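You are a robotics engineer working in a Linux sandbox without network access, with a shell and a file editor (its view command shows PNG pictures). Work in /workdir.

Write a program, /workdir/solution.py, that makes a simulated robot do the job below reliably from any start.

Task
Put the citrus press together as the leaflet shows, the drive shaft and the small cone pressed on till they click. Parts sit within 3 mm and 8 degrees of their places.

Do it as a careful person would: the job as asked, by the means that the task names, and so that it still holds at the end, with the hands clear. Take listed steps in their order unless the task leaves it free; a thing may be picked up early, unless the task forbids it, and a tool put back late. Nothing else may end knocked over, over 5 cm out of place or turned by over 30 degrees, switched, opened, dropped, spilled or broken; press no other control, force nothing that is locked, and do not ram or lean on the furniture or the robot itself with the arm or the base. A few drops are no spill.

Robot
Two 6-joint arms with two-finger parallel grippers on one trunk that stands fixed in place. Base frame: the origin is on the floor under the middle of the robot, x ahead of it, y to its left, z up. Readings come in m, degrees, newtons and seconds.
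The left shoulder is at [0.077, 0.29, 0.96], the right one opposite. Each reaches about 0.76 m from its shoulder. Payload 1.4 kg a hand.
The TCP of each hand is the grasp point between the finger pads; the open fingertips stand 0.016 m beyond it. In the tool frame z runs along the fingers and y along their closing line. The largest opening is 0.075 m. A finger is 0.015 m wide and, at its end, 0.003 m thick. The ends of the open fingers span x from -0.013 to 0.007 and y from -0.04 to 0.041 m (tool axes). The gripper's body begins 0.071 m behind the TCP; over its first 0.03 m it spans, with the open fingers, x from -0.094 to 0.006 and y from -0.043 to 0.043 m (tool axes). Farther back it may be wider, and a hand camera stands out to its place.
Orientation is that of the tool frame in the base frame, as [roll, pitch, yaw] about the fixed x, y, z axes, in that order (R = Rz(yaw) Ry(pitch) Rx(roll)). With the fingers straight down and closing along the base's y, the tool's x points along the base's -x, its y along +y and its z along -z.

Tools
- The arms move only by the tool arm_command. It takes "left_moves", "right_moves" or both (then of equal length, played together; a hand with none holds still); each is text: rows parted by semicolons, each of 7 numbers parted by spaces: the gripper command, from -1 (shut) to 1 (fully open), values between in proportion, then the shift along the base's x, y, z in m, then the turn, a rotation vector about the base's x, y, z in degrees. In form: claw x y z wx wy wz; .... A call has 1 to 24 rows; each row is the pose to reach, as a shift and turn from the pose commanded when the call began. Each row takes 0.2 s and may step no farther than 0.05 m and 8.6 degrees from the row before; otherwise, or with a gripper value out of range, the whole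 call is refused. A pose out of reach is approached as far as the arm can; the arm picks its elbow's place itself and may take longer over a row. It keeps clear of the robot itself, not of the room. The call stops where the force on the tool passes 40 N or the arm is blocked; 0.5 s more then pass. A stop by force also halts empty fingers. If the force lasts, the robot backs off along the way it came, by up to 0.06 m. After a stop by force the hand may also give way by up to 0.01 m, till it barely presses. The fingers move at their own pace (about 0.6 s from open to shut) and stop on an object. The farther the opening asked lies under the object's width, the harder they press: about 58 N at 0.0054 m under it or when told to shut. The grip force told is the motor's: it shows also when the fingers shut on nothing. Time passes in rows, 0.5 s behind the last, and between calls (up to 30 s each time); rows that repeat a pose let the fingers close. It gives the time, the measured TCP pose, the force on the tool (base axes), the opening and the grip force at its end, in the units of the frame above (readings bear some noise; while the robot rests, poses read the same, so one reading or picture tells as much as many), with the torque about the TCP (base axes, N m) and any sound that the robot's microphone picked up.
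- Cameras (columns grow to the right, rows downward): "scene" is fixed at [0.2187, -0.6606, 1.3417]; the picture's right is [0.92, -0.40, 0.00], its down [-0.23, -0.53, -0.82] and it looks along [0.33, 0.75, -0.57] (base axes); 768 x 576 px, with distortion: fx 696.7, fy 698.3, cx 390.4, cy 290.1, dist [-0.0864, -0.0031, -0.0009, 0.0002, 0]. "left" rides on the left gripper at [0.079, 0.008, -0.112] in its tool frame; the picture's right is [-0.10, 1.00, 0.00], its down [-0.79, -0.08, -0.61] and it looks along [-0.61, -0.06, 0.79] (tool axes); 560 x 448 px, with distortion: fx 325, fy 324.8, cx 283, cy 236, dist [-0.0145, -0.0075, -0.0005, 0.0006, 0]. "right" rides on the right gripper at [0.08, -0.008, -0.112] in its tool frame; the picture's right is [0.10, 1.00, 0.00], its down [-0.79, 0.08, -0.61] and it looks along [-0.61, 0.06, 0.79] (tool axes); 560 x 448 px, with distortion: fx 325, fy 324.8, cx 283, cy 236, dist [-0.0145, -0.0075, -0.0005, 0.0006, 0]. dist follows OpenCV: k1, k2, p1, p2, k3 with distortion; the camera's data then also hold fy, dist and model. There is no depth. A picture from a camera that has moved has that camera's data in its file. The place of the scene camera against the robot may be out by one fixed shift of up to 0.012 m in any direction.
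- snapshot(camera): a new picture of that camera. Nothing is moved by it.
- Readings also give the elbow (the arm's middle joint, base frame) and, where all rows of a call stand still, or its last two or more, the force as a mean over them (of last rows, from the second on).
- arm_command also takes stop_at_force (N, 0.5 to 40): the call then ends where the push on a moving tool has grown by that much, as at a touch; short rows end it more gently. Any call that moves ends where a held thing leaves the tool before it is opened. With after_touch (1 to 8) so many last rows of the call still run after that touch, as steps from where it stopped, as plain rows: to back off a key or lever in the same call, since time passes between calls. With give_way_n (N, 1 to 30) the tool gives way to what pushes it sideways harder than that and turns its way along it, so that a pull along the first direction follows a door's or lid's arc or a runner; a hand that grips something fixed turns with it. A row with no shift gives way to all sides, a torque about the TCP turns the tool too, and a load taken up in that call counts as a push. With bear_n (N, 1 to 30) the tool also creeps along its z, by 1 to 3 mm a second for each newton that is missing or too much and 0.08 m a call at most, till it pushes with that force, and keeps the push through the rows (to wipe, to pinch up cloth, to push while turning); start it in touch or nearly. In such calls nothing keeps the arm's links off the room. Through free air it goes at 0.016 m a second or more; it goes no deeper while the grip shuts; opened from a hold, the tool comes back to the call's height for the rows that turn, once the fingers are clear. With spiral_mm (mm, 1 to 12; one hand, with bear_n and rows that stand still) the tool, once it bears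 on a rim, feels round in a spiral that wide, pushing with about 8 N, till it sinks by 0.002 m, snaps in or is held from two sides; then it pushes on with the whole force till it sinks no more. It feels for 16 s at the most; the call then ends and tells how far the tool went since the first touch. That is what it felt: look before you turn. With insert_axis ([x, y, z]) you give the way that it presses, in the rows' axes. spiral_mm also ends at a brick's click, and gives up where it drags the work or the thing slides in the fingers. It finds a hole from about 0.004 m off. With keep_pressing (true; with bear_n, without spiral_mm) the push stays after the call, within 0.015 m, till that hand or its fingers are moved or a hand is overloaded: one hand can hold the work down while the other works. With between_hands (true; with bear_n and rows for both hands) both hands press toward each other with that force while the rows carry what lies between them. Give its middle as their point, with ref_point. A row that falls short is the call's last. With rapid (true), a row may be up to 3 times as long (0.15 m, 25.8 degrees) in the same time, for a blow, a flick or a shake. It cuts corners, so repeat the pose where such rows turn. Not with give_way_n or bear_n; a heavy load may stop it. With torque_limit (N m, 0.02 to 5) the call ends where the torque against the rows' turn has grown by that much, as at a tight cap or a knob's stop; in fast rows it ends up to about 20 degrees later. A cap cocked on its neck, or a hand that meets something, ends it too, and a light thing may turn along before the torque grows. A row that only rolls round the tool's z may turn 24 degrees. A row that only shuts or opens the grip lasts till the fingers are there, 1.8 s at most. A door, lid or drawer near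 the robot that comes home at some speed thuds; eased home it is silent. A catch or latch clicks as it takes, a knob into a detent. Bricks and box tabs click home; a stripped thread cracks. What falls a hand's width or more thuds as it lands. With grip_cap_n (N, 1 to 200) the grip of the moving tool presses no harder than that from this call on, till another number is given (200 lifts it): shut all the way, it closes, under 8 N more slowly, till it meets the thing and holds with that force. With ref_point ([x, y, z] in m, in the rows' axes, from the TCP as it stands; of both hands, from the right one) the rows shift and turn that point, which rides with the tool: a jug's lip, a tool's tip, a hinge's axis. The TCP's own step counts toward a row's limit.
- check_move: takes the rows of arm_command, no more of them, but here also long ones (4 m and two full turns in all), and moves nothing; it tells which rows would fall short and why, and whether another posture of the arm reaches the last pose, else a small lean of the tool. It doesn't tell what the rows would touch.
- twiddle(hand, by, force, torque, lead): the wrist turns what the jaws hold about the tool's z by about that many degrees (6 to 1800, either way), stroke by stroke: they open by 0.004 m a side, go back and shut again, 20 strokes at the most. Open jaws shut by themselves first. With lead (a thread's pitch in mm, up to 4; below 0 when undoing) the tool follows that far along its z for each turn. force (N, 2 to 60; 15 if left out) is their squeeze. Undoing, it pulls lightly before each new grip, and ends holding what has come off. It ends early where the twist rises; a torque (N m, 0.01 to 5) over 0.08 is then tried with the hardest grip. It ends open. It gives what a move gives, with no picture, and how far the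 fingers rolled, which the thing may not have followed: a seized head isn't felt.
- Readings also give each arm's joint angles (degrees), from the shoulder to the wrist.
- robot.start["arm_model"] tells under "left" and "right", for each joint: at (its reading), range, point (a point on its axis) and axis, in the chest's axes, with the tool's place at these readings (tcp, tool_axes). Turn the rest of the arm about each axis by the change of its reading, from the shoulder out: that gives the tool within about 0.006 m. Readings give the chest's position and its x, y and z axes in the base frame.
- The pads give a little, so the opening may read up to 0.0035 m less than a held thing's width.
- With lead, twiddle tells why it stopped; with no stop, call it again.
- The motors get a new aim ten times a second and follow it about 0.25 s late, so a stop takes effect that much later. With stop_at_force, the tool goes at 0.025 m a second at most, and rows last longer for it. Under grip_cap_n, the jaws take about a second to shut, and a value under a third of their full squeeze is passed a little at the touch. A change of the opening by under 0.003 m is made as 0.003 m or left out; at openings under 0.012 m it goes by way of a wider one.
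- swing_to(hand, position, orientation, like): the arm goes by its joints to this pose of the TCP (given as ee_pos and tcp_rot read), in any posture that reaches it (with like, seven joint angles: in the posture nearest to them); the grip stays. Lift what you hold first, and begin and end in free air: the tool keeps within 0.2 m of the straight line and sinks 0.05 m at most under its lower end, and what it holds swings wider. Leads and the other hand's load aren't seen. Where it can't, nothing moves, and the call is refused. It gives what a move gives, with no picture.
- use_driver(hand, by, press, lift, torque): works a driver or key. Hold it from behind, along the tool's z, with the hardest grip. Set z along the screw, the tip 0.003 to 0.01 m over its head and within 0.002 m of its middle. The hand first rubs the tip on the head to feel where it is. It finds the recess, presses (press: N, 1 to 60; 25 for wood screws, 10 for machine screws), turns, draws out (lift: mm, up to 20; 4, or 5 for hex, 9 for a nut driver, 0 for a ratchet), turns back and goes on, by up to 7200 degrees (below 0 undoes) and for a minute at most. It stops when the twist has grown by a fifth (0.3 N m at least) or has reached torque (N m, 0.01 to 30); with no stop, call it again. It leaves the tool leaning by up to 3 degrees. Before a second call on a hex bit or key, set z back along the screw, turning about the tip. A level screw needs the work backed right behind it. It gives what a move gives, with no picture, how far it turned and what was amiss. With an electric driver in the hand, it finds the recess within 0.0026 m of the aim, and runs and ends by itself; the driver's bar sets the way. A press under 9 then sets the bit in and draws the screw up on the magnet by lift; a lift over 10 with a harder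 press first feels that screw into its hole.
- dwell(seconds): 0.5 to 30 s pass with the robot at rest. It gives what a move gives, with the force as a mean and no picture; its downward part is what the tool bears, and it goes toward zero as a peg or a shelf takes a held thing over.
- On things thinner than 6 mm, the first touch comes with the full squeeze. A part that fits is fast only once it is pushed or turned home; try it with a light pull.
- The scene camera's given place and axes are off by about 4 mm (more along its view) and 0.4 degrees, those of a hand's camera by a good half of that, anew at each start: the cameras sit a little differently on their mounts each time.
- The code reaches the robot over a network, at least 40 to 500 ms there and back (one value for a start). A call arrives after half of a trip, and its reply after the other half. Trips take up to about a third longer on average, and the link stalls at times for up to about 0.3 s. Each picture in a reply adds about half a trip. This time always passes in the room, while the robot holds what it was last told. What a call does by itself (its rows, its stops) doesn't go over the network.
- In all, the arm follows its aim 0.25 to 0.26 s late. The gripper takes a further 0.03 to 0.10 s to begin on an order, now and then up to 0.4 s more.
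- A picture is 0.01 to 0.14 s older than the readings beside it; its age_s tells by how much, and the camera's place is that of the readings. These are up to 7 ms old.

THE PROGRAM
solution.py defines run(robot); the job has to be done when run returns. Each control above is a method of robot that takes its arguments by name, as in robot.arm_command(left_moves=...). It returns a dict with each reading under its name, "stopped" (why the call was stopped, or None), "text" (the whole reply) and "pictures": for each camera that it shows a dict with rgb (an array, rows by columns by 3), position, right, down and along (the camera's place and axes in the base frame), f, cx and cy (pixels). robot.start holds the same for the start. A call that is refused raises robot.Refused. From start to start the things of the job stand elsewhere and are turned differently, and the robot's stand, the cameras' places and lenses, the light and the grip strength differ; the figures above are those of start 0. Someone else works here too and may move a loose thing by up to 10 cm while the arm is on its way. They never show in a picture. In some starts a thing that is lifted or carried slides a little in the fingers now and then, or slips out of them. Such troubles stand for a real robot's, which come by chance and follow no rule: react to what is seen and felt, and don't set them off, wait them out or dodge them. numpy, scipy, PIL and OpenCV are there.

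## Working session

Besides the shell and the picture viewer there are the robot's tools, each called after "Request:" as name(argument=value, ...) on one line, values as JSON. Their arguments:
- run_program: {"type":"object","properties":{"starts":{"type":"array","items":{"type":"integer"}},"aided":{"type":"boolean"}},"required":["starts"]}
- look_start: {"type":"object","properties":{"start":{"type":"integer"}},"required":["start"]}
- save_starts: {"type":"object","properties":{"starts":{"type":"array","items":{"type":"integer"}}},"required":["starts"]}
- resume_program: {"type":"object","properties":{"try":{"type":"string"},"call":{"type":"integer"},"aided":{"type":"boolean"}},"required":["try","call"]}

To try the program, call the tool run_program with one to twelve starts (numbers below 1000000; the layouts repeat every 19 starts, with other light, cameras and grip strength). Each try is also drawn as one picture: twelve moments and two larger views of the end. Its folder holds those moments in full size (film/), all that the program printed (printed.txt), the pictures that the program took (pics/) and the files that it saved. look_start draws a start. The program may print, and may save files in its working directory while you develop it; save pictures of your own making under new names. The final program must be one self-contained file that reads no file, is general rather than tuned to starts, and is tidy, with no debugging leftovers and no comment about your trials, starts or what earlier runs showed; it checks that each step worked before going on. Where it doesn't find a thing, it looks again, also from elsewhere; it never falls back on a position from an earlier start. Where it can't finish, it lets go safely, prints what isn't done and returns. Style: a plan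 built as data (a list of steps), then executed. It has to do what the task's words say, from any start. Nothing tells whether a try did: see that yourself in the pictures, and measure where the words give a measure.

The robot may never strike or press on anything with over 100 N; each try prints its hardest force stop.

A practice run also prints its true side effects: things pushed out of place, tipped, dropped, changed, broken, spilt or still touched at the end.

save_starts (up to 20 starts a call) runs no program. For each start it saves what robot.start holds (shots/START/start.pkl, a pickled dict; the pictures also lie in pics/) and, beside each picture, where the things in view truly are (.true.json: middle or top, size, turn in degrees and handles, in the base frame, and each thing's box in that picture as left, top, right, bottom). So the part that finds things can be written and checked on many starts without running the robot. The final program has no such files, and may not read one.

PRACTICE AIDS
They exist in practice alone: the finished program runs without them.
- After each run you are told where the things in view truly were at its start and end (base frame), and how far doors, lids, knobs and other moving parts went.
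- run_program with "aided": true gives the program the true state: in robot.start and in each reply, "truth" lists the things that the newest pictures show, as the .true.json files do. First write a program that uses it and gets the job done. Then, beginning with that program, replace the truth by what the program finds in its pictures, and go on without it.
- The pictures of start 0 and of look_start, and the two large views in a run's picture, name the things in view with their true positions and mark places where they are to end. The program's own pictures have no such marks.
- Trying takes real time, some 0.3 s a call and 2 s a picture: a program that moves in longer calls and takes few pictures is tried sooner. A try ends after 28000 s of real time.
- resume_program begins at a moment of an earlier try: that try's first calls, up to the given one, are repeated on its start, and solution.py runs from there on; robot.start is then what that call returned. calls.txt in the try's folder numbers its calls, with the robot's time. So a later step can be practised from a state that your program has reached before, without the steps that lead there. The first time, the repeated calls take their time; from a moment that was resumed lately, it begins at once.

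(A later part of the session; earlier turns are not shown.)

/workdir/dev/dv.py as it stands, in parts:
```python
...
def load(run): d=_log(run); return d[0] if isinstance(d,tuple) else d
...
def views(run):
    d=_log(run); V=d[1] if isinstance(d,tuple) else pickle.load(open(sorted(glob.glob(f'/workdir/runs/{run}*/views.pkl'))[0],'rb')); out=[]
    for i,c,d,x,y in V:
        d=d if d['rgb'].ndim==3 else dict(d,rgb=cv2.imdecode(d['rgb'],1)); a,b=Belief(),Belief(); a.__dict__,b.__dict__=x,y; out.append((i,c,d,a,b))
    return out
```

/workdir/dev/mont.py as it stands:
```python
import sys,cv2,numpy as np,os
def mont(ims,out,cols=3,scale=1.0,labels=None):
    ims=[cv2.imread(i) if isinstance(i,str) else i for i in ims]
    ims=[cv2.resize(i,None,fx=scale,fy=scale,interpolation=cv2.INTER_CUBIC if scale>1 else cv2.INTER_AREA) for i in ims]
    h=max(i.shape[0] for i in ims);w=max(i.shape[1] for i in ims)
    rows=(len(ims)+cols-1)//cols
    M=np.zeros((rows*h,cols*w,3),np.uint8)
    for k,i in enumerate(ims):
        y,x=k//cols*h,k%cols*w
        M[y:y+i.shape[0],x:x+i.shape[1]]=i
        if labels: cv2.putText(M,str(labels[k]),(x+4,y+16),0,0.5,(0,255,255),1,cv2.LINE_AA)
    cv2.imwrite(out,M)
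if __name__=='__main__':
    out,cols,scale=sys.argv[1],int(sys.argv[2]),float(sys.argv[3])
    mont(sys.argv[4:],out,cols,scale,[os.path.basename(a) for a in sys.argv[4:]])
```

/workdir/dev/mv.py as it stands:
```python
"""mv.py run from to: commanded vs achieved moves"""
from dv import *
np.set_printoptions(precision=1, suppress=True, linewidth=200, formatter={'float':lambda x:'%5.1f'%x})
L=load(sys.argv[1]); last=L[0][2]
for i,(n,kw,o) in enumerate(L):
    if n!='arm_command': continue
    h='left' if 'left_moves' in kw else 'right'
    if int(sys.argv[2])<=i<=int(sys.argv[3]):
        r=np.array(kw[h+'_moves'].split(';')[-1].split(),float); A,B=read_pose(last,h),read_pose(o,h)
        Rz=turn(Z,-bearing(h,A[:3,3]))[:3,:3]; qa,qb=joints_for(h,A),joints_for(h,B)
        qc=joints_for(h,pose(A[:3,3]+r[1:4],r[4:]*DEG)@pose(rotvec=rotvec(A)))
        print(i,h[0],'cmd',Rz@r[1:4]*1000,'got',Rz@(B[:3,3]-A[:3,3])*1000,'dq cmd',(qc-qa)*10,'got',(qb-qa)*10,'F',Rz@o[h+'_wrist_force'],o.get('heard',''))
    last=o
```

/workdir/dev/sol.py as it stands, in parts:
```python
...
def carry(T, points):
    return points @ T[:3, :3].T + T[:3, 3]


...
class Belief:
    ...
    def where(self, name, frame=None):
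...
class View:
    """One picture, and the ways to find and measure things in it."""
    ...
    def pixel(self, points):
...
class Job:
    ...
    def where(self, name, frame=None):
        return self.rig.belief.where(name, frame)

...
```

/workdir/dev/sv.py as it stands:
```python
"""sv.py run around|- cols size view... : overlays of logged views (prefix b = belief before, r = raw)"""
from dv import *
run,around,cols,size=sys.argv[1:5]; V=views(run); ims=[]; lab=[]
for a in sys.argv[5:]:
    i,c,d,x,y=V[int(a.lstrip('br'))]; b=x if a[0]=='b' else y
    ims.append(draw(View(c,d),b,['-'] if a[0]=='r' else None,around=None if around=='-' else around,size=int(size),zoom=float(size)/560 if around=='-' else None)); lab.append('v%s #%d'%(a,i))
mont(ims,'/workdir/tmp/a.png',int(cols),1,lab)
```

```bash
cd /workdir; sed -n 162,200p runs/015_start22/printed.txt | cut -c1-200; python dev/mv.py 015_start22 312 324
```

```text
#312  v54 r strs 0.73(2.7) conl 1.06(4.1) wipw 0.84(2.7) domy 1.02(3.3) jugj 0.96(2.6)
#312 DONE conl in base: [  0.6  -0.4 132.2] tilt 1.1 head 75.2 t 542 real 905
#312 PICK dust cover right cost 2.0 yaw 15 lean 36 stop None
#315  v55 r covd 0.92(2.3) conl 0.84(3.5) wipw 0.64(2.9) rins 0.34(2.8) jugj 0.68(2.8) cons 0.42(2.9) domy 0.82(3.7) shad 0.66(2.8) basb 0.70(2.8) strs 0.84(2.9)
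#318  v56 r basb 0.68(0.7) covd 0.86(0.7) strs 0.85(0.8) rins 0.34(0.8) wipw 0.69(0.8) jugj 0.81(0.8) conl 0.89(0.8) cons 0.62(0.9) shad 0.83(0.8) domy 0.68(0.9)
#321 r {} F [-0.1, 0.2, -2.7] w 0.0 39.7 ['stopped in row 5 (right hand): the held thing left the tool; the commanded pose is now the measured one']
dust cover: stopped in row 5 (right hand): the held thing left the tool; the commanded pose is now the measured one
#324  v57 r strs 0.91(0.2) basb 0.84(0.1) covd 0.23(0.1) conl 0.93(0.3) wipw 0.67(0.2) rins 0.37(0.1) jugj 0.77(0.1) domy 0.83(0.6) cons 0.76(0.2)
#324   refit dust cover 0.14
dust cover: it slipped out of the fingers
#329  v58 l basb 0.91(2.1) strs 1.05(1.9) rins 0.26(2.0) wipw 0.65(1.9) conl 0.91(1.9) jugj 0.88(2.0)
#329   search l dust cover (None, array([ 441.6, -162.9,  740. ]))
#329 PICK dust cover left cost 2.4 yaw -44 lean 43 stop None
#331  v59 l basb 0.48(4.9) strs 0.86(4.9) covd 0.17(6.1) jugj 0.62(4.8)
dust cover: it does not look as it should
#335  v60 l basb 0.89(3.4) strs 0.99(3.4) rins 0.24(3.4) wipw 0.66(3.4) conl 0.99(3.4) jugj 0.88(3.4)
#335   search l dust cover False
#338  v61 r basb 0.94(2.5) strs 1.06(2.4) hols 1.13(2.1) conl 1.11(2.4) wipw 0.81(2.4) jugj 0.77(2.5) rins 0.43(2.5) domy 0.91(2.6)
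#338   search r dust cover False
#339  v62 s strs 1.09(0.4) basb 0.92(0.4) conl 1.07(0.4) jugj 0.88(0.4) wipw 0.69(0.4)
#339   search s dust cover (None, array([ 401.5, -126.4,  740. ]))
#339 PICK dust cover right cost 2.4 yaw 45 lean 36 stop None
#341  v63 r basb 0.51(1.2) covd 0.93(1.1) strs 0.90(1.2) hols 1.12(1.4) rins 0.36(1.2) jugj 0.74(1.2) conl 0.98(1.2) wipw 0.52(1.2) domy 1.05(1.1) cons 0.44(1.2) shad 0.68(1.2)
#344  v64 r basb 0.40(0.8) covd 0.90(0.5) strs 0.88(0.8) hols 1.09(0.6) rins 0.38(0.8) wipw 0.75(0.8) conl 0.90(0.8) jugj 0.73(0.8) domy 1.17(1.0) cons 0.67(0.8) shad 1.01(0.8)
#351  v65 r basb 0.41(0.9) covd 0.89(0.5) hols 1.13(0.3) strs 0.83(0.7) jugj 0.49(0.8) rins 0.06(0.8) conl 0.96(0.6) wipw 0.65(0.7) domy 1.00(0.6)
#351    in hand [52.9 -0.1 82. ] lean 35.9 w 20.5 f 50.6
#353 r {} F [0.2, -0.5, -1.7] w 0.0 39.4 ['heard: thud', 'stopped in row 5 (right hand): the held thing left the tool; the commanded pose is now the measured one']
dust cover: stopped in row 5 (right hand): the held thing left the tool; the commanded pose is now the measured one
#354  v66 r covd 0.23(0.0) strs 0.99(2.5) conl 1.02(2.5) domy 1.02(2.7) wipw 0.78(2.5)
#354   refit dust cover 0.19
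dust cover: it slipped out of the fingers
#355 r {} F [0.9, 0.3, -0.3] w 0.0 39.0 ['heard: thud']
#357  v67 l basb 0.93(2.0) strs 1.02(1.7) rins 0.26(1.9) wipw 0.66(1.7) conl 0.96(1.7) jugj 0.98(1.9)
#357   search l dust cover False
#360  v68 r strs 1.05(2.1) basb 0.98(2.0) hols 1.10(1.3) conl 1.06(2.2) wipw 0.74(2.1) jugj 0.80(2.0) rins 0.44(2.1) domy 0.93(0.5)
#360   search r dust cover False
#361  v69 s strs 1.09(0.1) basb 0.90(0.1) conl 1.07(0.1) jugj 0.91(0.1) wipw 0.76(0.1)
#361   search s dust cover False
#364  v70 l basb 0.97(1.5) strs 0.97(1.6) jugj 0.64(1.5) rins 0.34(1.5)
313 r cmd [-112.8 -82.5  -3.0] got [-110.0 -80.4  -3.9] dq cmd [-113.7 -485.4 803.9 -470.5   6.1 -24.1] got [-109.2 -481.8 802.7 -475.2   8.1 -23.0] F [  1.7  -0.2   1.0] 
314 r cmd [ -0.1  -0.0 -84.1] got [ -2.2  -0.4 -82.2] dq cmd [ -0.0  58.8 130.7 -189.5  -0.0  -0.0] got [ -0.3  52.8 133.6 -186.4   0.3  -1.1] F [  0.5   0.4  -1.0] 
316 r cmd [  2.6  -2.2 -17.8] got [  2.3  -2.3 -18.1] dq cmd [ -3.8  29.3   4.3 -25.7  -1.9   0.2] got [ -4.4  29.7   4.2 -25.0  -2.4   1.5] F [ -1.5   0.6   0.5] 
317 r cmd [  0.2   0.2 -17.6] got [  0.8  -0.3 -17.3] dq cmd [  0.6  21.6  18.2 -40.8   0.6  -1.3] got [ -0.4  21.7  17.8 -41.5  -0.1  -0.4] F [  0.5  -0.2  -0.1] 
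319 r cmd [ -0.6  -0.2  -8.5] got [ -0.3  -0.5  -8.5] dq cmd [ -0.4  10.7   7.8 -17.3  -0.4  -1.5] got [  0.0  12.3   4.7 -14.0   0.6  -4.9] F [  0.1   0.1   1.0] 
320 r cmd [  0.0   0.0   0.0] got [  0.1   0.2  -0.4] dq cmd [  0.0   0.0   0.0   0.0   0.0   0.0] got [ -0.1  -0.3   2.6  -4.3  -1.0  -0.1] F [  0.0   0.7   0.4] 
321 r cmd [  0.1   0.0  44.9] got [ -2.0  -0.3  38.9] dq cmd [  0.0 -53.5 -47.3 100.8   0.0   0.0] got [ -0.5 -48.3 -40.6  93.9   0.1   0.5] F [ -0.0   0.2  -2.7] 
322 r cmd [  0.0   0.0   2.0] got [ -1.4   0.3  -0.8] dq cmd [  0.0  -2.1  -2.4   4.5   0.0   0.0] got [  0.7  -0.1   0.9   2.2   0.8  -0.2] F [  0.3   0.8  -0.8] 
323 r cmd [  0.0   0.0  37.2] got [  0.0   0.0  36.9] dq cmd [  0.0 -33.5 -50.0  83.5   0.0   0.0] got [  0.0 -33.4 -49.5  82.9   0.0   0.0] F [  0.2  -0.5  -0.9] 
```

```bash
cd /workdir; cat > tmp/g.py <<'E'
import sys; sys.path.insert(0,'/workdir/dev')
from dv import *
np.set_printoptions(precision=1, suppress=True, linewidth=200)
L=load(sys.argv[1])
for i in range(int(sys.argv[2]),int(sys.argv[3])+1):
    n,kw,o=L[i]
    if n!='arm_command': continue
    h='left' if 'left_moves' in kw else 'right'
    rows=kw[h+'_moves'].split(';'); r=np.array(rows[-1].split(),float)
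    print(i,h[0],len(rows),'claw %.2f'%((r[0]+1)*37.5),r[1:4]*1000,'z %.1f'%(o[h+'_ee_pos'][2]*1000),'w %.1f f %.1f'%(o[h+'_grip_width']*1000,o[h+'_gripper_force']),o[h+'_wrist_force'],o.get('heard',''),o['stopped'] or '')
E
python tmp/g.py 015_start31 55 112; echo; python tmp/g.py 015_start24 52 122; echo;  python tmp/g.py 015_start37 64 95
```

```text
55 r 3 claw 45.00 [  1.1   0.5 -12.3] z 768.8 w 45.0 f 0.0 [0.2, -0.1, -0.2]  
57 r 3 claw 45.00 [ -0.8  -0.9 -10.2] z 758.7 w 45.0 f 0.0 [0.5, 1.0, 1.1]  
58 r 2 claw 45.00 [ 0.8  0.5 -0. ] z 758.5 w 45.0 f 0.0 [-1.9, -1.6, 2.7]  
59 r 6 claw 28.00 [0. 0. 0.] z 759.0 w 28.1 f 1.0 [-1.1, -1.5, 2.1]  
60 r 6 claw 28.00 [ 0.   0.  45.3] z 799.1 w 28.1 f 0.4 [0.5, 0.7, -1.3]  
62 r 7 claw 28.00 [ -2.   -2.  114.2] z 913.4 w 28.1 f 0.6 [0.1, 0.4, -0.8]  
63 r 13 claw 28.00 [182.4  98.7  -1.3] z 917.8 w 28.1 f 1.3 [0.8, 0.1, 0.9]  
65 r 2 claw 28.00 [ 1.1 -3.2 -0. ] z 918.0 w 28.1 f 1.3 [-0.9, -0.8, -0.2]  
66 r 3 claw 28.00 [ 0.2 -0.2 -5. ] z 910.5 w 28.1 f 1.2 [0.4, 0.0, 0.5]  
67 r 2 claw 28.00 [ 0.6  0.7 -1.9] z 910.2 w 28.1 f 1.4 [0.3, 0.8, -1.0]  
68 r 2 claw 28.00 [-0.5 -0.  -1.6] z 904.0 w 28.1 f 0.8 [-0.1, 0.3, 0.7]  
70 r 2 claw 28.00 [0.7 1.3 2.3] z 906.7 w 28.1 f 0.9 [-0.8, -0.3, 0.0]  
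71 r 2 claw 28.00 [-1.1  0.3  0. ] z 906.8 w 28.1 f 1.0 [1.1, 1.2, -0.1]  
72 r 2 claw 28.00 [-1.2  0.1  0. ] z 905.2 w 28.1 f 0.6 [1.4, 0.9, 1.1]  
73 r 3 claw 28.00 [ 0.3  0.2 -5. ] z 901.5 w 28.1 f 1.2 [2.0, 2.1, 0.7]  
74 r 2 claw 28.00 [-0.  -0.1 -3.7] z 901.8 w 28.1 f 0.8 [0.4, 1.6, 0.9]  
75 r 2 claw 28.00 [-0.3 -0.3 -4. ] z 895.6 w 28.1 f 50.5 [2.9, 1.7, 0.2]  
76 r 3 claw 28.00 [ 0.2 -0.  -6. ] z 888.5 w 28.1 f 51.4 [1.3, 0.8, -0.1]  
77 r 2 claw 28.00 [ 0.7  0.2 -4.4] z 884.5 w 28.1 f 51.2 [0.6, 1.6, -0.3]  
79 r 2 claw 28.00 [-1.7  0.2 -2.8] z 885.5 w 28.1 f 51.0 [-2.3, -1.3, -0.1]  
80 r 2 claw 28.00 [-0.6  0.1 -3.8] z 881.4 w 28.1 f 51.5 [2.5, 2.3, 1.0]  
81 r 3 claw 28.00 [-0.1 -0.3 -5. ] z 876.9 w 28.1 f 50.9 [1.4, 1.5, 1.1]  
82 r 2 claw 28.00 [-0.1 -0.2 -3.7] z 877.1 w 28.1 f 51.4 [6.6, 5.0, 2.5]  
83 r 2 claw 28.00 [-0.1 -0.4 -3.9] z 876.3 w 28.1 f 50.6 [0.3, -0.6, 2.6]  
84 r 2 claw 28.00 [-0.3 -0.3 -3.1] z 876.1 w 28.1 f 51.2 [1.4, 1.7, 4.4]  
85 r 2 claw 28.00 [-0.4 -0.3 -2.9] z 875.9 w 28.1 f 50.8 [-1.1, -0.6, 4.1]  
86 r 2 claw 28.00 [-0.4 -0.3 -2.7] z 875.4 w 28.1 f 52.0 [-0.4, -0.5, 4.1]  
87 r 24 claw 28.00 [0. 0. 0.] z 855.1 w 28.1 f 50.7 [2.8, 1.5, -0.5]  
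88 r 4 claw 28.00 [ -0.8  -0.7 -10. ] z 849.6 w 28.1 f 50.4 [3.0, 2.1, 0.6]  
89 r 4 claw 28.00 [ -0.7  -0.6 -10. ] z 844.3 w 28.1 f 50.5 [0.0, -0.2, -0.6]  stopped in row 4 (right hand): the held thing left the tool; the commanded pose is now the measured one
90 r 2 claw 28.00 [0. 0. 2.] z 844.9 w 28.1 f 50.8 [-2.5, -1.3, -1.5]  
91 r 10 claw 28.00 [-0.3 -0.2 82.1] z 928.2 w 28.1 f 51.0 [-3.0, -2.8, -0.3]  
93 r 4 claw 28.00 [ -3.9  -3.  -11.6] z 912.2 w 28.1 f 50.4 [-7.0, -3.8, -1.8]  
95 r 2 claw 28.00 [ 3.5 -1.8 -0. ] z 912.4 w 28.1 f 51.1 [1.4, 1.1, 0.3]  
96 r 2 claw 28.00 [-0.7  0.1 -2.4] z 909.9 w 28.1 f 51.2 [2.5, 1.7, 0.2]  
98 r 2 claw 28.00 [-1.2  0.2 -0. ] z 909.9 w 28.1 f 50.6 [1.4, 1.9, 0.5]  
99 r 2 claw 28.00 [ 0.1  1.  -0. ] z 913.7 w 28.1 f 50.9 [-1.1, -0.4, -0.4]  
100 r 2 claw 28.00 [-0.9  1.  -5.2] z 907.9 w 28.1 f 50.5 [-9.0, -5.0, -2.8]  
101 r 2 claw 28.00 [-0.5 -0.4 -0. ] z 909.3 w 28.1 f 50.8 [-2.1, -1.4, 0.1]  
102 r 3 claw 28.00 [ 0.   0.2 -5. ] z 902.3 w 28.1 f 51.0 [-8.9, -5.8, -2.4]  
103 r 2 claw 28.00 [-0.1  0.3 -2.3] z 903.1 w 28.1 f 50.6 [0.0, 0.4, 0.1]  
104 r 2 claw 28.00 [-0.2  0.1 -3.1] z 900.6 w 28.1 f 51.0 [5.7, 2.5, 1.4]  
105 r 3 claw 28.00 [-0.9 -0.4 -8.8] z 890.2 w 28.1 f 50.3 [-3.4, -2.9, -1.1]  
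106 r 2 claw 28.00 [-0.9 -0.6 -3.9] z 887.0 w 28.1 f 50.5 [2.5, 1.7, 0.2]  
108 r 2 claw 28.00 [-1.4 -1.  -3.1] z 886.8 w 28.1 f 50.9 [-0.8, -0.4, -1.0]  
109 r 2 claw 28.00 [-1.5 -1.1 -2.9] z 885.6 w 28.1 f 50.7 [-0.7, -1.2, 0.2]  
110 r 2 claw 28.00 [-1.4 -1.1 -1.7] z 885.6 w 28.1 f 50.9 [-1.1, -0.3, 0.0]  
111 r 2 claw 28.00 [-1.2 -1.2 -1.7] z 883.4 w 28.1 f 51.0 [-7.2, -4.3, -1.8]  
112 r 2 claw 28.00 [-1.3 -1.3  0. ] z 883.8 w 28.1 f 50.9 [1.7, 1.1, -0.4]  

52 l 2 claw 45.00 [ 0.7 -0.6 -0. ] z 766.6 w 45.0 f 0.3 [-0.2, 1.0, 0.6]  
53 l 6 claw 28.00 [0. 0. 0.] z 766.8 w 28.0 f 0.2 [-0.3, 0.2, 0.3]  
54 l 6 claw 28.00 [-0.2  0.5 44.1] z 804.4 w 28.0 f 1.0 [0.1, 1.4, -3.4]  
56 l 7 claw 28.00 [ -0.8   1.9 110.5] z 914.6 w 28.0 f 0.9 [0.7, -0.5, -1.6]  
57 l 12 claw 28.00 [212.4  22.9   2.7] z 923.7 w 28.0 f 1.6 [-2.3, 2.5, -0.2]  
59 l 3 claw 28.00 [ 2.1 10.6  0. ] z 916.9 w 28.0 f 1.1 [1.4, -2.2, 0.7]  
60 l 2 claw 28.00 [ 0.  -0.7 -3.2] z 913.9 w 28.0 f 0.8 [0.9, -1.7, 0.5]  
62 l 2 claw 28.00 [ 0.5 -1.  -2.2] z 911.8 w 28.0 f 1.1 [1.7, -0.9, 0.4]  
63 l 2 claw 28.00 [ 0.1 -0.2 -5. ] z 911.0 w 28.0 f 0.8 [6.1, -5.0, -0.1]  
64 l 2 claw 28.00 [-0.2  0.4 -4.9] z 908.6 w 28.0 f 0.8 [1.0, 0.0, 0.6]  
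65 l 2 claw 28.00 [-0.2  0.1 -4.9] z 904.6 w 28.0 f 0.7 [-0.6, 0.3, 0.6]  
66 l 3 claw 28.00 [ 0.2 -0.1 -9.5] z 896.3 w 28.4 f 2.9 [0.1, -0.1, 0.5]  
67 l 2 claw 28.00 [ 0.1 -0.  -5. ] z 891.1 w 27.6 f 55.5 [0.3, 0.1, 0.3]  stopped in row 2 (left hand): the held thing left the tool; the commanded pose is now the measured one
68 l 2 claw 28.00 [-0.  0.  2.] z 890.8 w 27.6 f 54.2 [-0.7, -0.1, -0.3]  
69 l 6 claw 28.00 [-0.   0.  40.8] z 927.0 w 27.6 f 54.9 [0.4, 0.1, -0.8]  
71 l 2 claw 28.00 [ -0.6   0.1 -13.2] z 916.4 w 27.6 f 55.2 [3.3, -2.9, -0.3]  
73 l 2 claw 28.00 [ 1.2 -1.6 -0. ] z 917.1 w 27.6 f 54.5 [-0.6, 0.1, -0.6]  
74 l 2 claw 28.00 [ 0.2 -0.4 -2.4] z 916.5 w 27.6 f 54.3 [0.3, -1.2, -0.1]  
75 l 2 claw 28.00 [-0.4  0.7 -1.9] z 915.5 w 27.6 f 54.8 [-1.9, 1.3, -1.1]  
77 l 2 claw 28.00 [-0.5  0.1 -4. ] z 915.8 w 27.6 f 54.5 [4.2, -4.3, 0.8]  
78 l 2 claw 28.00 [-0.6  0.8 -4.3] z 911.6 w 27.6 f 54.9 [-0.8, -0.9, 1.0]  
79 l 2 claw 28.00 [-0.  -0.3 -5. ] z 906.6 w 27.6 f 54.6 [-0.5, -0.2, 1.1]  
80 l 2 claw 28.00 [-0.  -0.3 -3.6] z 902.1 w 27.6 f 55.2 [-0.2, 0.7, 0.7]  
81 l 3 claw 28.00 [-0.1 -0.8 -7.2] z 895.7 w 27.6 f 54.8 [0.2, 0.5, 0.1]  
82 l 3 claw 28.00 [-0.5 -0.3 -5. ] z 891.0 w 27.6 f 54.8 [0.0, -0.4, 1.1]  
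83 l 2 claw 28.00 [-0.3 -0.4 -1.6] z 888.3 w 27.6 f 55.1 [0.3, -0.2, -0.1]  
85 l 2 claw 28.00 [-0.3 -1.1 -1.6] z 885.0 w 27.6 f 54.4 [-2.1, 1.7, -0.1]  
86 l 2 claw 28.00 [-0.3 -0.6  1.7] z 886.5 w 27.6 f 54.1 [-0.9, 1.5, 0.1]  
87 l 2 claw 28.00 [-0.7 -0.3 -0. ] z 886.4 w 27.6 f 55.0 [-0.1, 0.2, 0.2]  
88 l 2 claw 28.00 [-0.2  0.2 -5. ] z 882.9 w 27.6 f 54.2 [-0.9, 1.2, 0.5]  
89 l 2 claw 28.00 [ 0.  -0.1 -4.7] z 882.2 w 27.6 f 55.0 [-0.3, 0.5, 1.2]  
90 l 2 claw 28.00 [-0.5  0.4 -4. ] z 882.1 w 27.6 f 54.9 [0.9, 0.8, 3.4]  
91 l 2 claw 28.00 [-0.5  0.5 -3.9] z 881.8 w 27.6 f 55.4 [-0.2, 1.2, 4.1]  
92 l 24 claw 28.00 [0. 0. 0.] z 881.7 w 27.6 f 54.6 [-1.0, 2.1, 3.0]  
93 l 2 claw 28.00 [ 3.1  0.4 15.4] z 881.7 w 27.6 f 55.4 [-1.5, 1.5, -0.9]  
94 l 3 claw 28.00 [ 0.  -0.2  5. ] z 884.4 w 27.6 f 55.2 [-1.3, 0.1, -0.4]  
95 l 3 claw 28.00 [-0.2 -0.1  5. ] z 890.6 w 27.6 f 55.3 [-4.4, 4.8, -0.8]  
97 r 18 claw 33.00 [176.6 193.3 -76.2] z 894.3 w 33.0 f 0.0 [1.5, -0.4, -0.4]  
99 l 2 claw 28.00 [-0.3  0.1 -4.3] z 888.5 w 27.6 f 54.3 [3.3, -2.2, 0.5]  
100 l 2 claw 28.00 [-0.8  0.5 -1.7] z 884.0 w 27.6 f 54.8 [1.6, -1.5, -0.5]  
101 l 2 claw 28.00 [ 0.6 -0.5  2.8] z 884.6 w 27.6 f 54.4 [-4.8, 3.5, -1.0]  
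102 l 2 claw 28.00 [ 1.5 -0.3  2.2] z 887.3 w 27.6 f 54.8 [0.3, -0.4, -1.0]  
103 l 2 claw 28.00 [-0.3  0.6  0. ] z 889.0 w 27.6 f 54.5 [-0.4, 1.0, 0.2]  
104 l 3 claw 28.00 [-0.2 -0.1 -5.2] z 886.9 w 27.6 f 54.5 [1.0, 0.1, 0.1]  
105 l 2 claw 28.00 [-0.3 -0.  -5. ] z 884.3 w 27.6 f 54.5 [0.8, 0.5, 0.6]  
106 l 2 claw 28.00 [-0.3 -0.  -4.9] z 880.9 w 27.6 f 54.8 [-1.0, -0.2, 0.9]  
107 l 2 claw 28.00 [-0.2 -0.2 -2.6] z 878.1 w 27.6 f 55.3 [4.1, -4.3, 1.1]  
108 l 3 claw 28.00 [ -0.1  -0.2 -10. ] z 868.2 w 27.6 f 54.4 [0.1, -0.1, -0.1]  
109 l 3 claw 28.00 [-0.1 -0.2 -9.9] z 858.7 w 27.6 f 54.4 [-0.2, -1.2, 0.8]  
110 l 3 claw 28.00 [-0.2 -0.1 -9.9] z 848.6 w 27.6 f 54.6 [-0.6, 0.0, 0.8]  
111 l 3 claw 28.00 [-0.2 -0.1 -9.9] z 837.2 w 27.6 f 54.7 [4.0, -5.1, -1.0]  
112 l 3 claw 28.00 [-0.1 -0.2 -9.9] z 828.7 w 27.6 f 54.7 [3.4, -2.8, 0.5]  
113 l 2 claw 28.00 [-0.  -0.2 -4.9] z 822.0 w 27.6 f 54.2 [-1.3, 0.6, 0.2]  
114 l 2 claw 28.00 [ 0.3 -0.3 -2.5] z 820.1 w 27.6 f 54.6 [3.9, -4.0, -1.0]  
115 l 8 claw 28.00 [-14.3  18.6 -29.4] z 815.8 w 27.6 f 54.5 [0.2, -0.5, 3.3]  
116 l 3 claw 28.00 [ 15.1 -14.7  29.2] z 817.6 w 27.6 f 55.0 [-0.9, 1.3, -0.5]  
117 l 6 claw 45.00 [0. 0. 0.] z 817.5 w 44.4 f 0.0 [0.5, -0.4, 0.0]  
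118 l 13 claw 45.00 [ -0.4   0.4 114.3] z 926.8 w 44.4 f 0.1 [-0.3, -0.5, -1.2]  
120 l 24 claw 45.00 [-188.5  565.4   38.3] z 969.7 w 44.4 f 0.1 [-0.9, -0.8, -0.5]  
121 l 3 claw 45.00 [-40.9   7.3  -0.4] z 969.6 w 44.4 f 0.1 [0.5, -0.3, 0.1]  
122 r 6 claw 33.00 [22.2 49.9 47.6] z 942.8 w 33.0 f 0.1 [-6.0, -1.6, -1.7]  

64 l 2 claw 28.00 [ 0.2  0.6 -4.2] z 910.5 w 28.0 f 0.5 [-0.2, -1.8, -1.2]  
66 l 2 claw 28.00 [-0.4 -0.2 -2.5] z 907.8 w 28.0 f 0.8 [1.9, -1.0, 1.3]  
67 l 2 claw 28.00 [-0.1 -1.4  0. ] z 907.8 w 28.0 f 0.5 [-1.0, 2.1, 0.7]  
68 l 2 claw 28.00 [ 0.5 -0.4  0. ] z 908.1 w 28.0 f 1.3 [0.7, -0.2, 0.9]  
69 l 2 claw 28.00 [ 0.6 -0.5  0. ] z 909.2 w 28.0 f 1.2 [-4.0, 4.6, -1.6]  
70 l 2 claw 28.00 [-0.6 -0.2  0. ] z 911.5 w 28.0 f 0.6 [0.1, 0.6, -1.2]  
71 l 3 claw 28.00 [-0.5 -0.1 -6.5] z 906.4 w 28.0 f 0.9 [-0.5, 1.6, -0.8]  
72 l 3 claw 28.00 [-0.7 -0.  -5. ] z 901.7 w 28.0 f 0.6 [0.2, -0.5, 0.3]  
73 l 2 claw 28.00 [-0.4  0.  -2.2] z 899.8 w 28.0 f 1.3 [0.1, -0.3, 0.3]  
74 l 3 claw 28.00 [-0.1 -0.1 -8.5] z 892.9 w 29.2 f 6.4 [-0.7, 0.3, 0.8]  
75 l 3 claw 28.00 [-0.5  0.2 -5. ] z 886.6 w 29.2 f 7.7 [0.0, 0.3, 0.9]  
77 l 2 claw 28.00 [-0.6  0.8 -3.4] z 877.2 w 29.2 f 7.9 [1.9, -0.9, 0.1]  
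78 l 2 claw 28.00 [0.1 0.2 6. ] z 883.0 w 29.2 f 7.7 [1.4, -1.5, 0.0]  
79 l 2 claw 28.00 [ 0.9 -0.5  0. ] z 883.7 w 29.2 f 7.8 [-0.5, 1.5, -0.6]  
80 l 2 claw 28.00 [ 0.3 -0.1 -5. ] z 881.9 w 29.2 f 7.5 [2.5, -3.1, -0.4]  
81 l 3 claw 28.00 [-0.4  0.6 -5. ] z 878.4 w 29.2 f 7.5 [-1.8, 1.8, -0.3]  
82 l 2 claw 28.00 [ 0.2  0.  -3.7] z 875.8 w 29.2 f 7.6 [-0.6, -0.1, 1.0]  
83 l 3 claw 28.00 [ -0.    0.2 -10. ] z 866.4 w 29.2 f 7.2 [-0.4, 0.5, 0.3]  
84 l 3 claw 28.00 [ -0.5   0.3 -10. ] z 857.3 w 29.2 f 7.8 [-0.9, -0.4, 0.9]  
85 l 3 claw 28.00 [ -0.    0.5 -10. ] z 847.7 w 29.2 f 7.7 [-0.8, -0.1, 1.4]  
86 l 3 claw 28.00 [ -0.1   0.1 -10. ] z 836.4 w 29.2 f 7.6 [0.1, -0.9, 1.7]  
87 l 3 claw 28.00 [ -0.1   0.2 -10. ] z 825.9 w 29.2 f 7.3 [0.8, -0.2, 1.4]  
88 l 2 claw 28.00 [-0.1  0.2 -5. ] z 823.3 w 29.2 f 7.7 [-0.3, -0.7, 0.9]  
89 l 2 claw 28.00 [-0.1  0.  -5. ] z 817.8 w 29.2 f 7.3 [-0.8, 1.4, 0.0]  
90 l 2 claw 28.00 [-0.1 -0.  -2.2] z 815.0 w 29.2 f 7.7 [0.8, 0.4, 0.9]  
91 l 7 claw 28.00 [-12.7  13.2 -19.3] z 811.6 w 29.2 f 7.5 [0.1, -0.5, 2.9]  
92 l 3 claw 28.00 [ 12.8 -14.6  22.3] z 813.0 w 29.2 f 7.1 [-0.4, 0.7, 0.2]  
93 l 6 claw 45.00 [0. 0. 0.] z 812.9 w 45.2 f 0.1 [-0.1, -1.3, -0.5]  
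94 l 13 claw 45.00 [ -0.3   0.4 115.1] z 923.7 w 45.2 f 0.0 [0.8, -0.4, 0.4]  
```

```bash
cd /workdir; grep -n "" runs/015_start31/printed.txt | sed -n 48,150p | cut -d: -f2- | cut -c1-170; python dev/sv.py 015_start31 "seal ring" 4 330 13 14 15 16 17 18 19 20 21 22 23 24
```

```text
#64  v14 r basb 1.24(2.6) jugj 0.99(3.4) strs 1.01(2.0) shad 0.93(2.4) domy 0.81(4.3) wipw 1.27(3.2)
#64    in hand [ 7.5  0.1 18.3] lean 36.0 w 28.1 f 1.3
#68   thread 98 True [ 1.6 92.9  0.6]
#69  v15 r basb 1.18(0.4) strs 1.00(0.2) jugj 0.92(0.7) shad 1.02(0.2) domy 0.84(1.1)
#69    in hand [ 7.5  0.1 18.3] lean 36.0 w 28.1 f 0.8
#75   thread 87 True [ 0.4 84.3  0.2]
#77   thread 73.3 True [ 0.5 73.2  0.4]
#78  v16 r basb 1.15(0.4) strs 1.04(0.5) jugj 0.88(0.4) rins 0.71(2.0) shad 0.91(0.5) domy 0.81(0.6)
#78    in hand [ 6.1  0.1 19.7] lean 35.0 w 28.1 f 51.2
#86   thread 62.3 False [ 1.  64.   0.5]
#87   WIGGLE [-3.9 -2.3  2.5 -0.4  0.3  0.2]
#89 r {} F [0.0, -0.2, -0.6] w 0.0281 50.5 ['stopped in row 4 (right hand): the held thing left the tool; the commanded pose is now the measured one']
seal ring: stopped in row 4 (right hand): the held thing left the tool; the commanded pose is now the measured one
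#92  v17 r basb 1.27(1.2) rins 0.78(1.6) jugj 1.00(1.7) strs 1.05(1.3) shad 1.06(1.3) domy 0.83(2.0)
#92    in hand [ 5.1  0.1 21.1] lean 34.1 w 28.1 f 51.0
#94  v18 r basb 1.17(1.5) rins 0.75(0.9) wipw 1.20(1.5) jugj 0.94(1.6) shad 1.10(1.6) domy 0.84(1.6) strs 0.95(1.6)
#94    in hand [ 4.7  0.2 21.8] lean 33.9 w 28.1 f 50.4
#96   thread 98 True [ 1.2 97.4  0.2]
#97  v19 r basb 1.16(1.0) rins 0.79(0.3) jugj 0.92(1.2) wipw 1.18(1.0) shad 1.08(1.0) domy 0.82(1.2) strs 0.87(1.1)
#97    in hand [ 4.6  0.3 22.1] lean 34.0 w 28.1 f 51.2
#104   thread 87 True [ 2.  87.1  0.5]
#106   thread 73.3 True [ 1.9 73.5  0.4]
#107  v20 r basb 1.16(0.6) jugj 0.95(0.6) rins 0.78(0.1) wipw 1.16(0.6) shad 0.95(0.4) strs 1.01(0.7) domy 0.78(0.8)
#107    in hand [ 4.5  0.3 22.2] lean 32.8 w 28.1 f 50.5
#116   thread 62.3 True [ 1.6 63.1  0.4]
#118   thread 3 False [ 2.  61.5  1. ]
#119   press 4 F [0.95, 0.71, 4.03] moved [ 0.  -0.   0.8 -0.1  0.1 -0. ]
#120   press 8 F [-0.93, -0.91, 7.13] moved [-0.3 -0.5 -0.8 -0.3 -0.   0. ]
#121   press 12 F [0.74, 0.66, 11.8] moved [-1.2 -0.9 -2.2 -0.5  0.2  0.1]
#123  v21 r basb 1.14(0.7) jugj 0.95(0.9) strs 1.00(0.9) rins 0.82(0.2) wipw 1.20(0.7) shad 0.98(0.8) domy 0.80(1.1)
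#123    in hand [ 4.3  0.3 22.3] lean 31.7 w 28.1 f 49.8
seal ring: it does not go home
#126  v22 r basb 1.22(0.9) rins 0.77(0.5) wipw 1.16(1.1) jugj 0.93(1.0) shad 1.14(0.9) domy 0.83(1.2)
#126    in hand [ 3.9  0.3 22.6] lean 31.4 w 28.1 f 50.6
#128  v23 r basb 1.17(0.7) rins 0.78(0.2) wipw 1.16(0.8) jugj 0.95(0.8) shad 1.12(0.6) domy 0.86(0.9) strs 0.94(0.6)
#128    in hand [ 3.8  0.4 22.9] lean 31.5 w 28.1 f 50.5
#129   thread 98 True [ 0.9 97.4  0.5]
#130  v24 r basb 1.14(0.9) rins 0.79(0.0) wipw 1.14(1.1) jugj 0.93(1.1) shad 1.14(0.9) domy 0.86(1.3) strs 1.05(0.8)
#130    in hand [ 3.8  0.4 22.9] lean 31.4 w 28.1 f 50.0
#141   thread 87 True [ 3.1 86.3  0.6]
#142   thread 73.3 True [ 3.2 73.4  0.6]
#143  v25 r basb 1.15(1.3) jugj 0.90(1.4) rins 0.85(0.4) wipw 1.17(1.3) strs 1.01(1.2) shad 0.90(1.3) domy 0.75(1.6)
#143    in hand [ 4.   0.5 22.6] lean 30.9 w 28.1 f 50.4
#151   thread 62.3 True [ 2.  63.1  0.4]
#153   thread 3 False [ 2.4 61.6  1.1]
#154   press 4 F [-2.11, -1.12, 2.86] moved [-0.5  0.4  0.3 -0.   0.   0.1]
#155   press 8 F [0.7, 0.63, 7.58] moved [-1.1  0.1 -1.1 -0.3 -0.1  0.2]
#156   press 12 F [1.43, 1.05, 12.86] moved [-1.5 -0.7 -2.6 -0.5  0.2  0.1]
#158  v26 r basb 1.12(0.8) strs 1.01(0.7) jugj 0.93(1.0) wipw 1.20(0.8) rins 0.81(0.1) shad 1.00(0.8) domy 0.78(1.3)
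#158    in hand [ 3.9  0.4 22.5] lean 30.1 w 27.8 f 49.9
seal ring: it does not go home
#161  v27 r basb 1.20(0.5) rins 0.78(0.7) wipw 1.18(0.2) jugj 0.91(0.5) shad 1.12(0.4) domy 0.83(0.6)
#161    in hand [ 3.5  0.4 23. ] lean 29.9 w 27.8 f 49.5
#163  v28 r basb 1.18(0.4) rins 0.77(0.3) wipw 1.14(0.5) jugj 0.96(0.6) shad 1.15(0.4) domy 0.81(0.6) strs 1.04(0.5)
#163    in hand [ 3.3  0.4 23.3] lean 29.7 w 27.8 f 49.5
#164   thread 98 True [ 1.9 98.2  0.5]
#165  v29 r basb 1.14(1.0) rins 0.78(0.0) wipw 1.13(1.1) jugj 0.96(1.2) shad 1.08(1.0) strs 1.07(1.1) domy 0.82(1.4)
#165    in hand [ 3.4  0.4 23.3] lean 29.6 w 27.8 f 49.1
#173   thread 87 True [ 1.3 87.7  0.2]
#175   thread 73.3 True [ 2.9 72.9  0.6]
#176  v30 r basb 1.14(0.6) wipw 1.22(0.8) rins 0.82(0.7) jugj 0.90(0.7) strs 1.03(0.5) shad 0.96(0.5) domy 0.75(0.9)
#176    in hand [ 3.7  0.4 22.7] lean 29.5 w 27.8 f 49.6
#186   thread 62.3 True [ 1.7 63.   0.4]
#188   thread 3 False [ 1.7 61.3  0.8]
#189   press 4 F [-3.42, -2.19, 2.44] moved [-0.8  1.3  0.5  0.1 -0.1  0.3]
#190   press 8 F [2.65, 1.4, 8.52] moved [-0.7  0.6 -0.8 -0.  -0.1  0.2]
#191   press 12 F [-1.07, -0.35, 11.01] moved [-1.6 -0.2 -2.5 -0.4  0.1  0.1]
#193  v31 r basb 1.15(1.1) strs 0.99(1.2) jugj 1.03(1.6) wipw 1.20(1.4) rins 0.83(0.1) shad 1.01(1.1) domy 0.78(2.1)
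#193    in hand [ 3.7  0.4 22.6] lean 29.1 w 27.8 f 48.8
seal ring: it does not go home
#196  v32 r basb 1.19(1.3) rins 0.75(0.6) wipw 1.18(0.8) jugj 0.93(1.2) shad 1.16(1.2) domy 0.83(1.0) strs 0.91(1.7)
#196    in hand [ 3.3  0.4 23.1] lean 28.3 w 27.8 f 48.8
#199  v33 r strs 0.43(3.1) covd 0.72(2.8) rins 0.77(0.5) cons 0.99(1.7) wipw 0.76(1.6) hols 0.96(1.4) conl 0.88(2.2) basb 0.84(2.4) domy 0.82(1.4)
#199    in hand [ 3.   0.5 23.5] lean 28.2 w 27.8 f 48.8
#203   thread 3 True [1.3 1.3 0.4]
#204   press 4 F [0.25, 0.01, 3.79] moved [-3.5 -1.4 -3.9 -0.6  0.8  0.1]
#205   home [ 4.6 -1.9  1.2]
seal ring: it needs another grip
#210 PICK seal ring left cost 2.8 yaw -59 lean 36 stop None
#215  v34 l rins 0.86(12.3) covd 0.77(6.3) conl 0.80(5.5) strs 0.76(6.4)
#219  v35 l rins 0.84(1.5) covd 0.88(1.6) conl 0.90(1.6) strs 0.61(1.8)
#224  v36 l strs 0.77(1.9) covd 0.80(1.9) conl 0.89(2.0)
#224    in hand [ 7.9 -0.2 17. ] lean 35.9 w 28.1 f 1.7
#227  v37 l strs 1.17(2.1) basb 1.26(1.8) shad 0.95(1.6) covd 0.93(1.9) jugj 0.87(2.0)
#227    in hand [ 7.9 -0.2 17. ] lean 35.9 w 28.1 f 0.8
#230   thread 98 True [ 1.1 96.2  0.3]
#231  v38 l strs 1.15(0.5) basb 1.18(0.5) shad 1.02(0.5) covd 0.87(0.6) jugj 1.01(0.6)
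#231    in hand [ 7.9 -0.2 17. ] lean 35.9 w 28.1 f 1.1
#238   thread 87 True [ 1.1 86.3  0.2]
#240   thread 73.3 True [ 0.6 73.9  0.3]
#241  v39 l strs 1.13(0.7) basb 1.16(0.7) rins 0.70(0.5) covd 1.01(0.7) shad 0.83(0.6) jugj 0.97(0.7)
#241    in hand [ 7.7 -0.4 16.6] lean 36.9 w 29.4 f 8.3
#248   thread 62.3 True [ 1.4 63.   0.4]
#255   thread 3 True [0.4 2.4 0.3]
#256   press 4 F [1.52, -0.31, 2.88] moved [-1.4 -1.  -3.   0.3  0.3 -0.1]
#257   home [1.2 1.8 0.5]
#260  v40 l strs 1.17(0.6) basb 1.23(0.5) shad 0.91(0.6) covd 0.95(0.6) rins 0.99(0.4) jugj 0.92(0.7)
#260 DONE rins in base: [-0.  -0.2 49.2] tilt 0.1 head -150.2 t 412 real 729
#260 PICK jug left cost 6.7 yaw -39 lean 29 stop (array([452., 100.]), 150)
#264  v41 l basb 1.08(3.2) jugj 1.01(3.0) strs 0.94(3.6) rins 0.87(2.7) shad 0.84(2.9)
#268  v42 l basb 0.80(4.6) jugj 1.04(4.3) strs 0.80(5.6) rins 0.75(4.6) shad 1.03(4.7)
#274  v43 l basb 1.03(1.7) jugj 1.03(1.2) strs 0.96(1.8) rins 0.83(1.8) shad 0.92(1.8)
#274    in hand [19.3  0.1 40.1] lean 28.9 w 36.4 f 52.2
```

View /workdir/tmp/a.png

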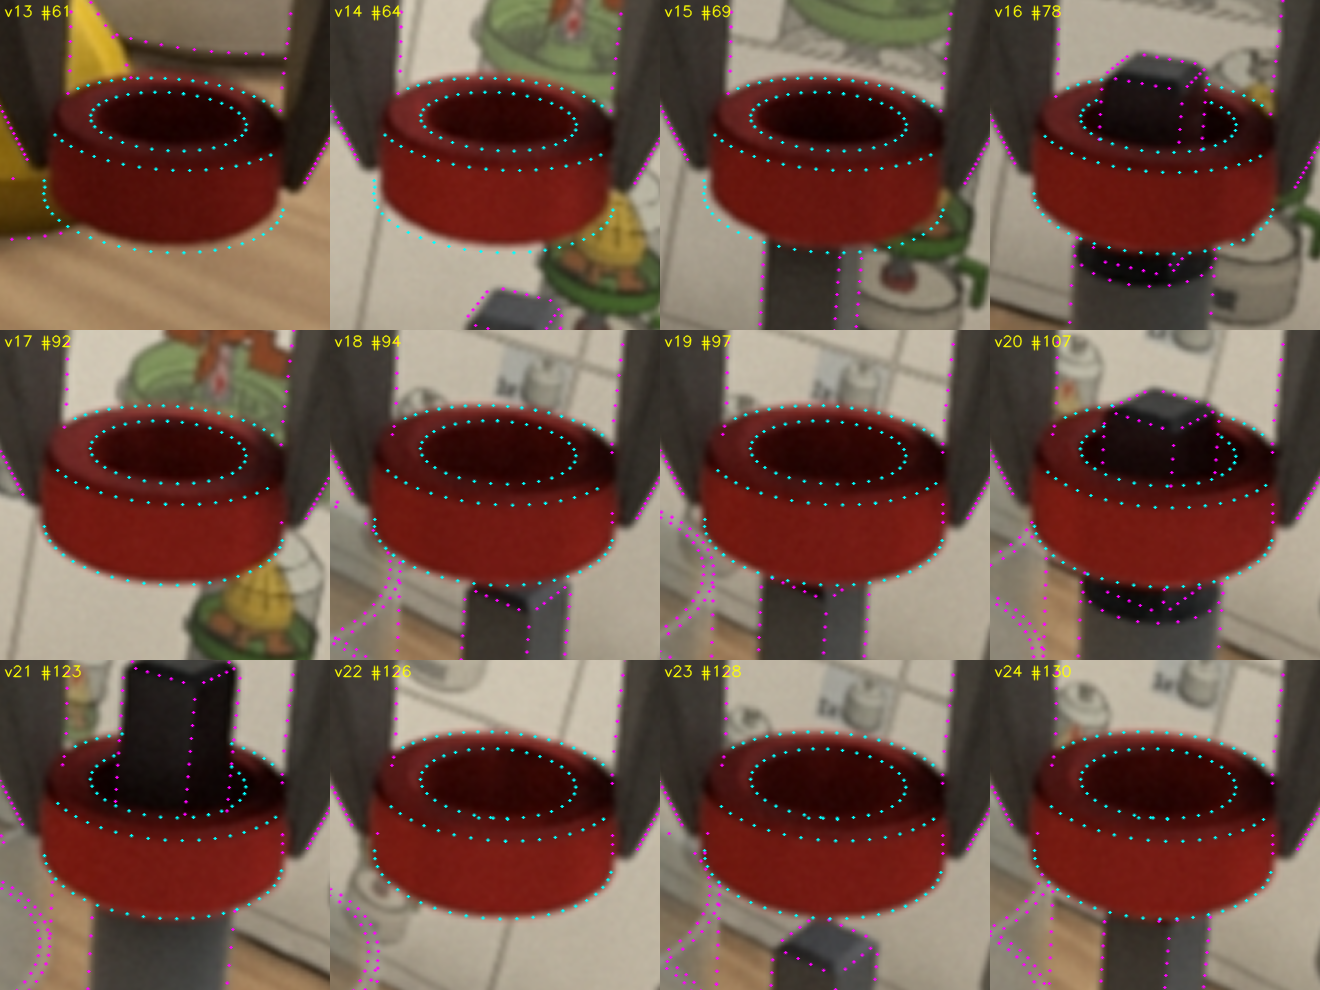

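```bash
cd /workdir; cat dev/dv.py; cat > tmp/c.py <<'E'
import sys; sys.path.insert(0,'/workdir/dev')
from dv import *
V=views(sys.argv[1]); ids=[int(a) for a in sys.argv[2:]]
i,c,d,x,y=V[ids[0]]; v=View(c,d); p=v.pixel(carry(y.where('seal ring',v.lens),np.array([[0,0,.005]])))[0].astype(int)
ims=[]
for k in ids:
    i,c,d,x,y=V[k]; im=d['rgb'][p[1]-45:p[1]+45,p[0]-55:p[0]+55]; im=cv2.resize(im,None,fx=4,fy=4,interpolation=cv2.INTER_CUBIC); im=(255*(im/255.)**.7).astype(np.uint8)
    im[::40]=(0,255,255); im[:,::40]=(0,255,255); ims.append(im)
mont(ims,'/workdir/tmp/a.png',3,1,[str(k) for k in ids])
E
python tmp/c.py 015_start31 13 15 16 17 21 32; grep -A12 '"seal ring"' shots/12/pics/*scene*.true.json | head -30
```

```text
import sys,time,pickle,glob,json; sys.path.insert(0,'/workdir/dev')
from sol import *
from mont import mont
np.set_printoptions(precision=4, suppress=True, linewidth=200)
TN={'citrus press base':'base','juice jug':'jug','pulp strainer':'strainer','pulp wiper':'wiper','clear dome':'yoghurt dome'}
import functools
@functools.lru_cache(2)
def _log(run): return pickle.load(open(sorted(glob.glob(f'/workdir/runs/{run}*/log.pkl'))[0],'rb'))
def load(run): d=_log(run); return d[0] if isinstance(d,tuple) else d
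def truth_of(lst): return {TN.get(t['name'],t['name']):t for t in lst}
def shot(s):
    st=pickle.load(open(f'/workdir/shots/{s}/start.pkl','rb')); T={}
    for f in glob.glob(f'/workdir/shots/{s}/pics/*.true.json'):
        d=json.load(open(f)); T.update(truth_of(d if isinstance(d,list) else d.get('things',d.get('truth',[]))))
    return st,T
def draw(v,b,names=None,around=None,size=500,zoom=None,flip=True):
    names=names or b.things()+([v.camera] if v.camera in SIDE else [])
    f=-1 if v.camera in SIDE and flip else 1; h,w=v.image.shape[:2]
    if around is None: k=(zoom or 1); dim=(int(w*k),int(h*k)); c=np.array([w-1,h-1])/2
    else:
        P=v.pixel(carry(b.where(around,v.lens),SHAPES[around].skin(0.005))); lo,hi=P.min(0),P.max(0); c=(lo+hi)/2; k=zoom or size/((hi-lo).max()*1.15+14); dim=(size,size)
    k*=f; M=np.array([[k,0,dim[0]/2-k*c[0]],[0,k,dim[1]/2-k*c[1]]])
    im=cv2.warpAffine(np.ascontiguousarray(v.data['rgb'][:,:,::-1]),M,dim,flags=cv2.INTER_CUBIC)
    for n in names:
        if n=='-': continue
        o=v.outline(b,n)
        if o is None: continue
        for p in o.pixels@M[:,:2].T+M[:,2]: cv2.circle(im,tuple(np.int32(p*16)),16 if abs(k)>1.6 else 8,(255,0,255) if n not in('seal ring','wiper') else (255,255,0),-1,cv2.LINE_AA,4)
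    return im
ORDER=['base','strainer','large cone','wiper','seal ring','small cone','shaft holder','drive shaft','dust cover','jug','yoghurt dome']
def frames(L,b):
    """yields views in order, following the readings in belief holder b[0]"""
    for i,(n,kw,o) in enumerate(L):
        if 'left_ee_pos' in o:
            for h in SIDE: b[0].follow(h,read_pose(o,h),o[h+'_grip_width'])
        for c,p in o.get('pictures',{}).items(): yield i,View(c,p),truth_of(o.get('truth',[]))
def short(n): return n.split()[-1][:3]+n[0]
def true_belief(s):
    st,T=shot(s); b=first_belief(st)
    for n,t in T.items():
        if n in SHAPES:
            P=pose([*t['centre'][:2],TABLE+(0.005 if n=='drive shaft' else 0)],Z*t['yaw']*DEG)
            b.put(n,None,P@pose(-0.005*X) if n=='jug' else P,LYING_LOOSE)
    c=[(b.where(n)[:2,3],SHAPES[n].radius) for n in b.things() if n!='yoghurt dome']
    return b,(min(p[0]-r for p,r in c),max(p[0]+r for p,r in c),min(p[1]-r for p,r in c),max(p[1]+r for p,r in c))
def views(run):
    d=_log(run); V=d[1] if isinstance(d,tuple) else pickle.load(open(sorted(glob.glob(f'/workdir/runs/{run}*/views.pkl'))[0],'rb')); out=[]
    for i,c,d,x,y in V:
        d=d if d['rgb'].ndim==3 else dict(d,rgb=cv2.imdecode(d['rgb'],1)); a,b=Belief(),Belief(); a.__dict__,b.__dict__=x,y; out.append((i,c,d,a,b))
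    return out
{"time_s": 0.0, "things": [{"name": "citrus press base", "centre": [0.552, 0.024, 0.772], "size": [0.11, 0.11, 0.064], "yaw": -175.0, "tilt": 0, "foot_top_z": [0.74, 0.804], "box": [366, 302, 430, 364]}, {"name": "seal ring", "centre": [0.371, -0.074, 0.745], "size": [0.03, 0.029, 0.011], "yaw": 94.0, "tilt": 0, "foot_top_z": [0.74, 0.751], "box": [326, 408, 346, 427]}, {"name": "juice jug", "centre": [0.629, 0.18, 0.766], "size": [0.131, 0.096, 0.052], "yaw": 50.0, "tilt": 0, "foot_top_z": [0.74, 0.792], "box": [360, 253, 411, 305]}, {"name": "pulp strainer", "centre": [0.62, -0.12, 0.752], "size": [0.102, 0.102, 0.024], "yaw": -82.0, "tilt": 0, "foot_top_z": [0.74, 0.764], "box": [450, 347, 513, 396]}, {"name": "pulp wiper", "centre": [0.477, 0.205, 0.753], "size": [0.074, 0.074, 0.027], "yaw": -98.0, "tilt": 0, "foot_top_z": [0.74, 0.767], "box": [291, 291, 329, 319]}, {"name": "large cone", "centre": [0.424, -0.001, 0.765], "size": [0.058, 0.058, 0.05], "yaw": 151.0, "tilt": 0, "foot_top_z": [0.74, 0.789], "box": [324, 356, 360, 393]}, {"name": "dust cover", "centre": [0.495, -0.123, 0.787], "size": [0.103, 0.103, 0.094], "yaw": -92.0, "tilt": 0, "foot_top_z": [0.74, 0.834], "box": [387, 356, 453, 430]}, {"name": "drive shaft", "centre": [0.378, 0.214, 0.79], "size": [0.018, 0.018, 0.091], "yaw": -80.0, "tilt": 0, "foot_top_z": [0.745, 0.836], "box": [251, 279, 265, 318]}, {"name": "small cone", "centre": [0.366, 0.114, 0.759], "size": [0.049, 0.049, 0.038], "yaw": 149.0, "tilt": 0, "foot_top_z": [0.74, 0.778], "box": [265, 337, 293, 365]}, {"name": "shaft holder", "centre": [0.378, 0.214, 0.751], "size": [0.052, 0.052, 0.022], "yaw": -80.0, "tilt": 0, "foot_top_z": [0.74, 0.762], "box": [246, 312, 275, 333]}, {"name": "green jar lid", "centre": [0.415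, 0.43, 0.746], "size": [0.054, 0.054, 0.013], "yaw": -90.0, "tilt": 0, "foot_top_z": [0.74, 0.753], "box": [219, 253, 231, 271]}, {"name": "clear dome", "centre": [0.585, 0.355, 0.782], "size": [0.185, 0.185, 0.084], "yaw": -90.0, "tilt": 0, "foot_top_z": [0.74, 0.824], "box": [291, 211, 366, 281]}, {"name": "red jar lid", "centre": [0.415, 0.52, 0.746], "size": [0.054, 0.054, 0.013], "yaw": -90.0, "tilt": 0, "foot_top_z": [0.74, 0.753], "box": [220, 234, 225, 250]}]}
```

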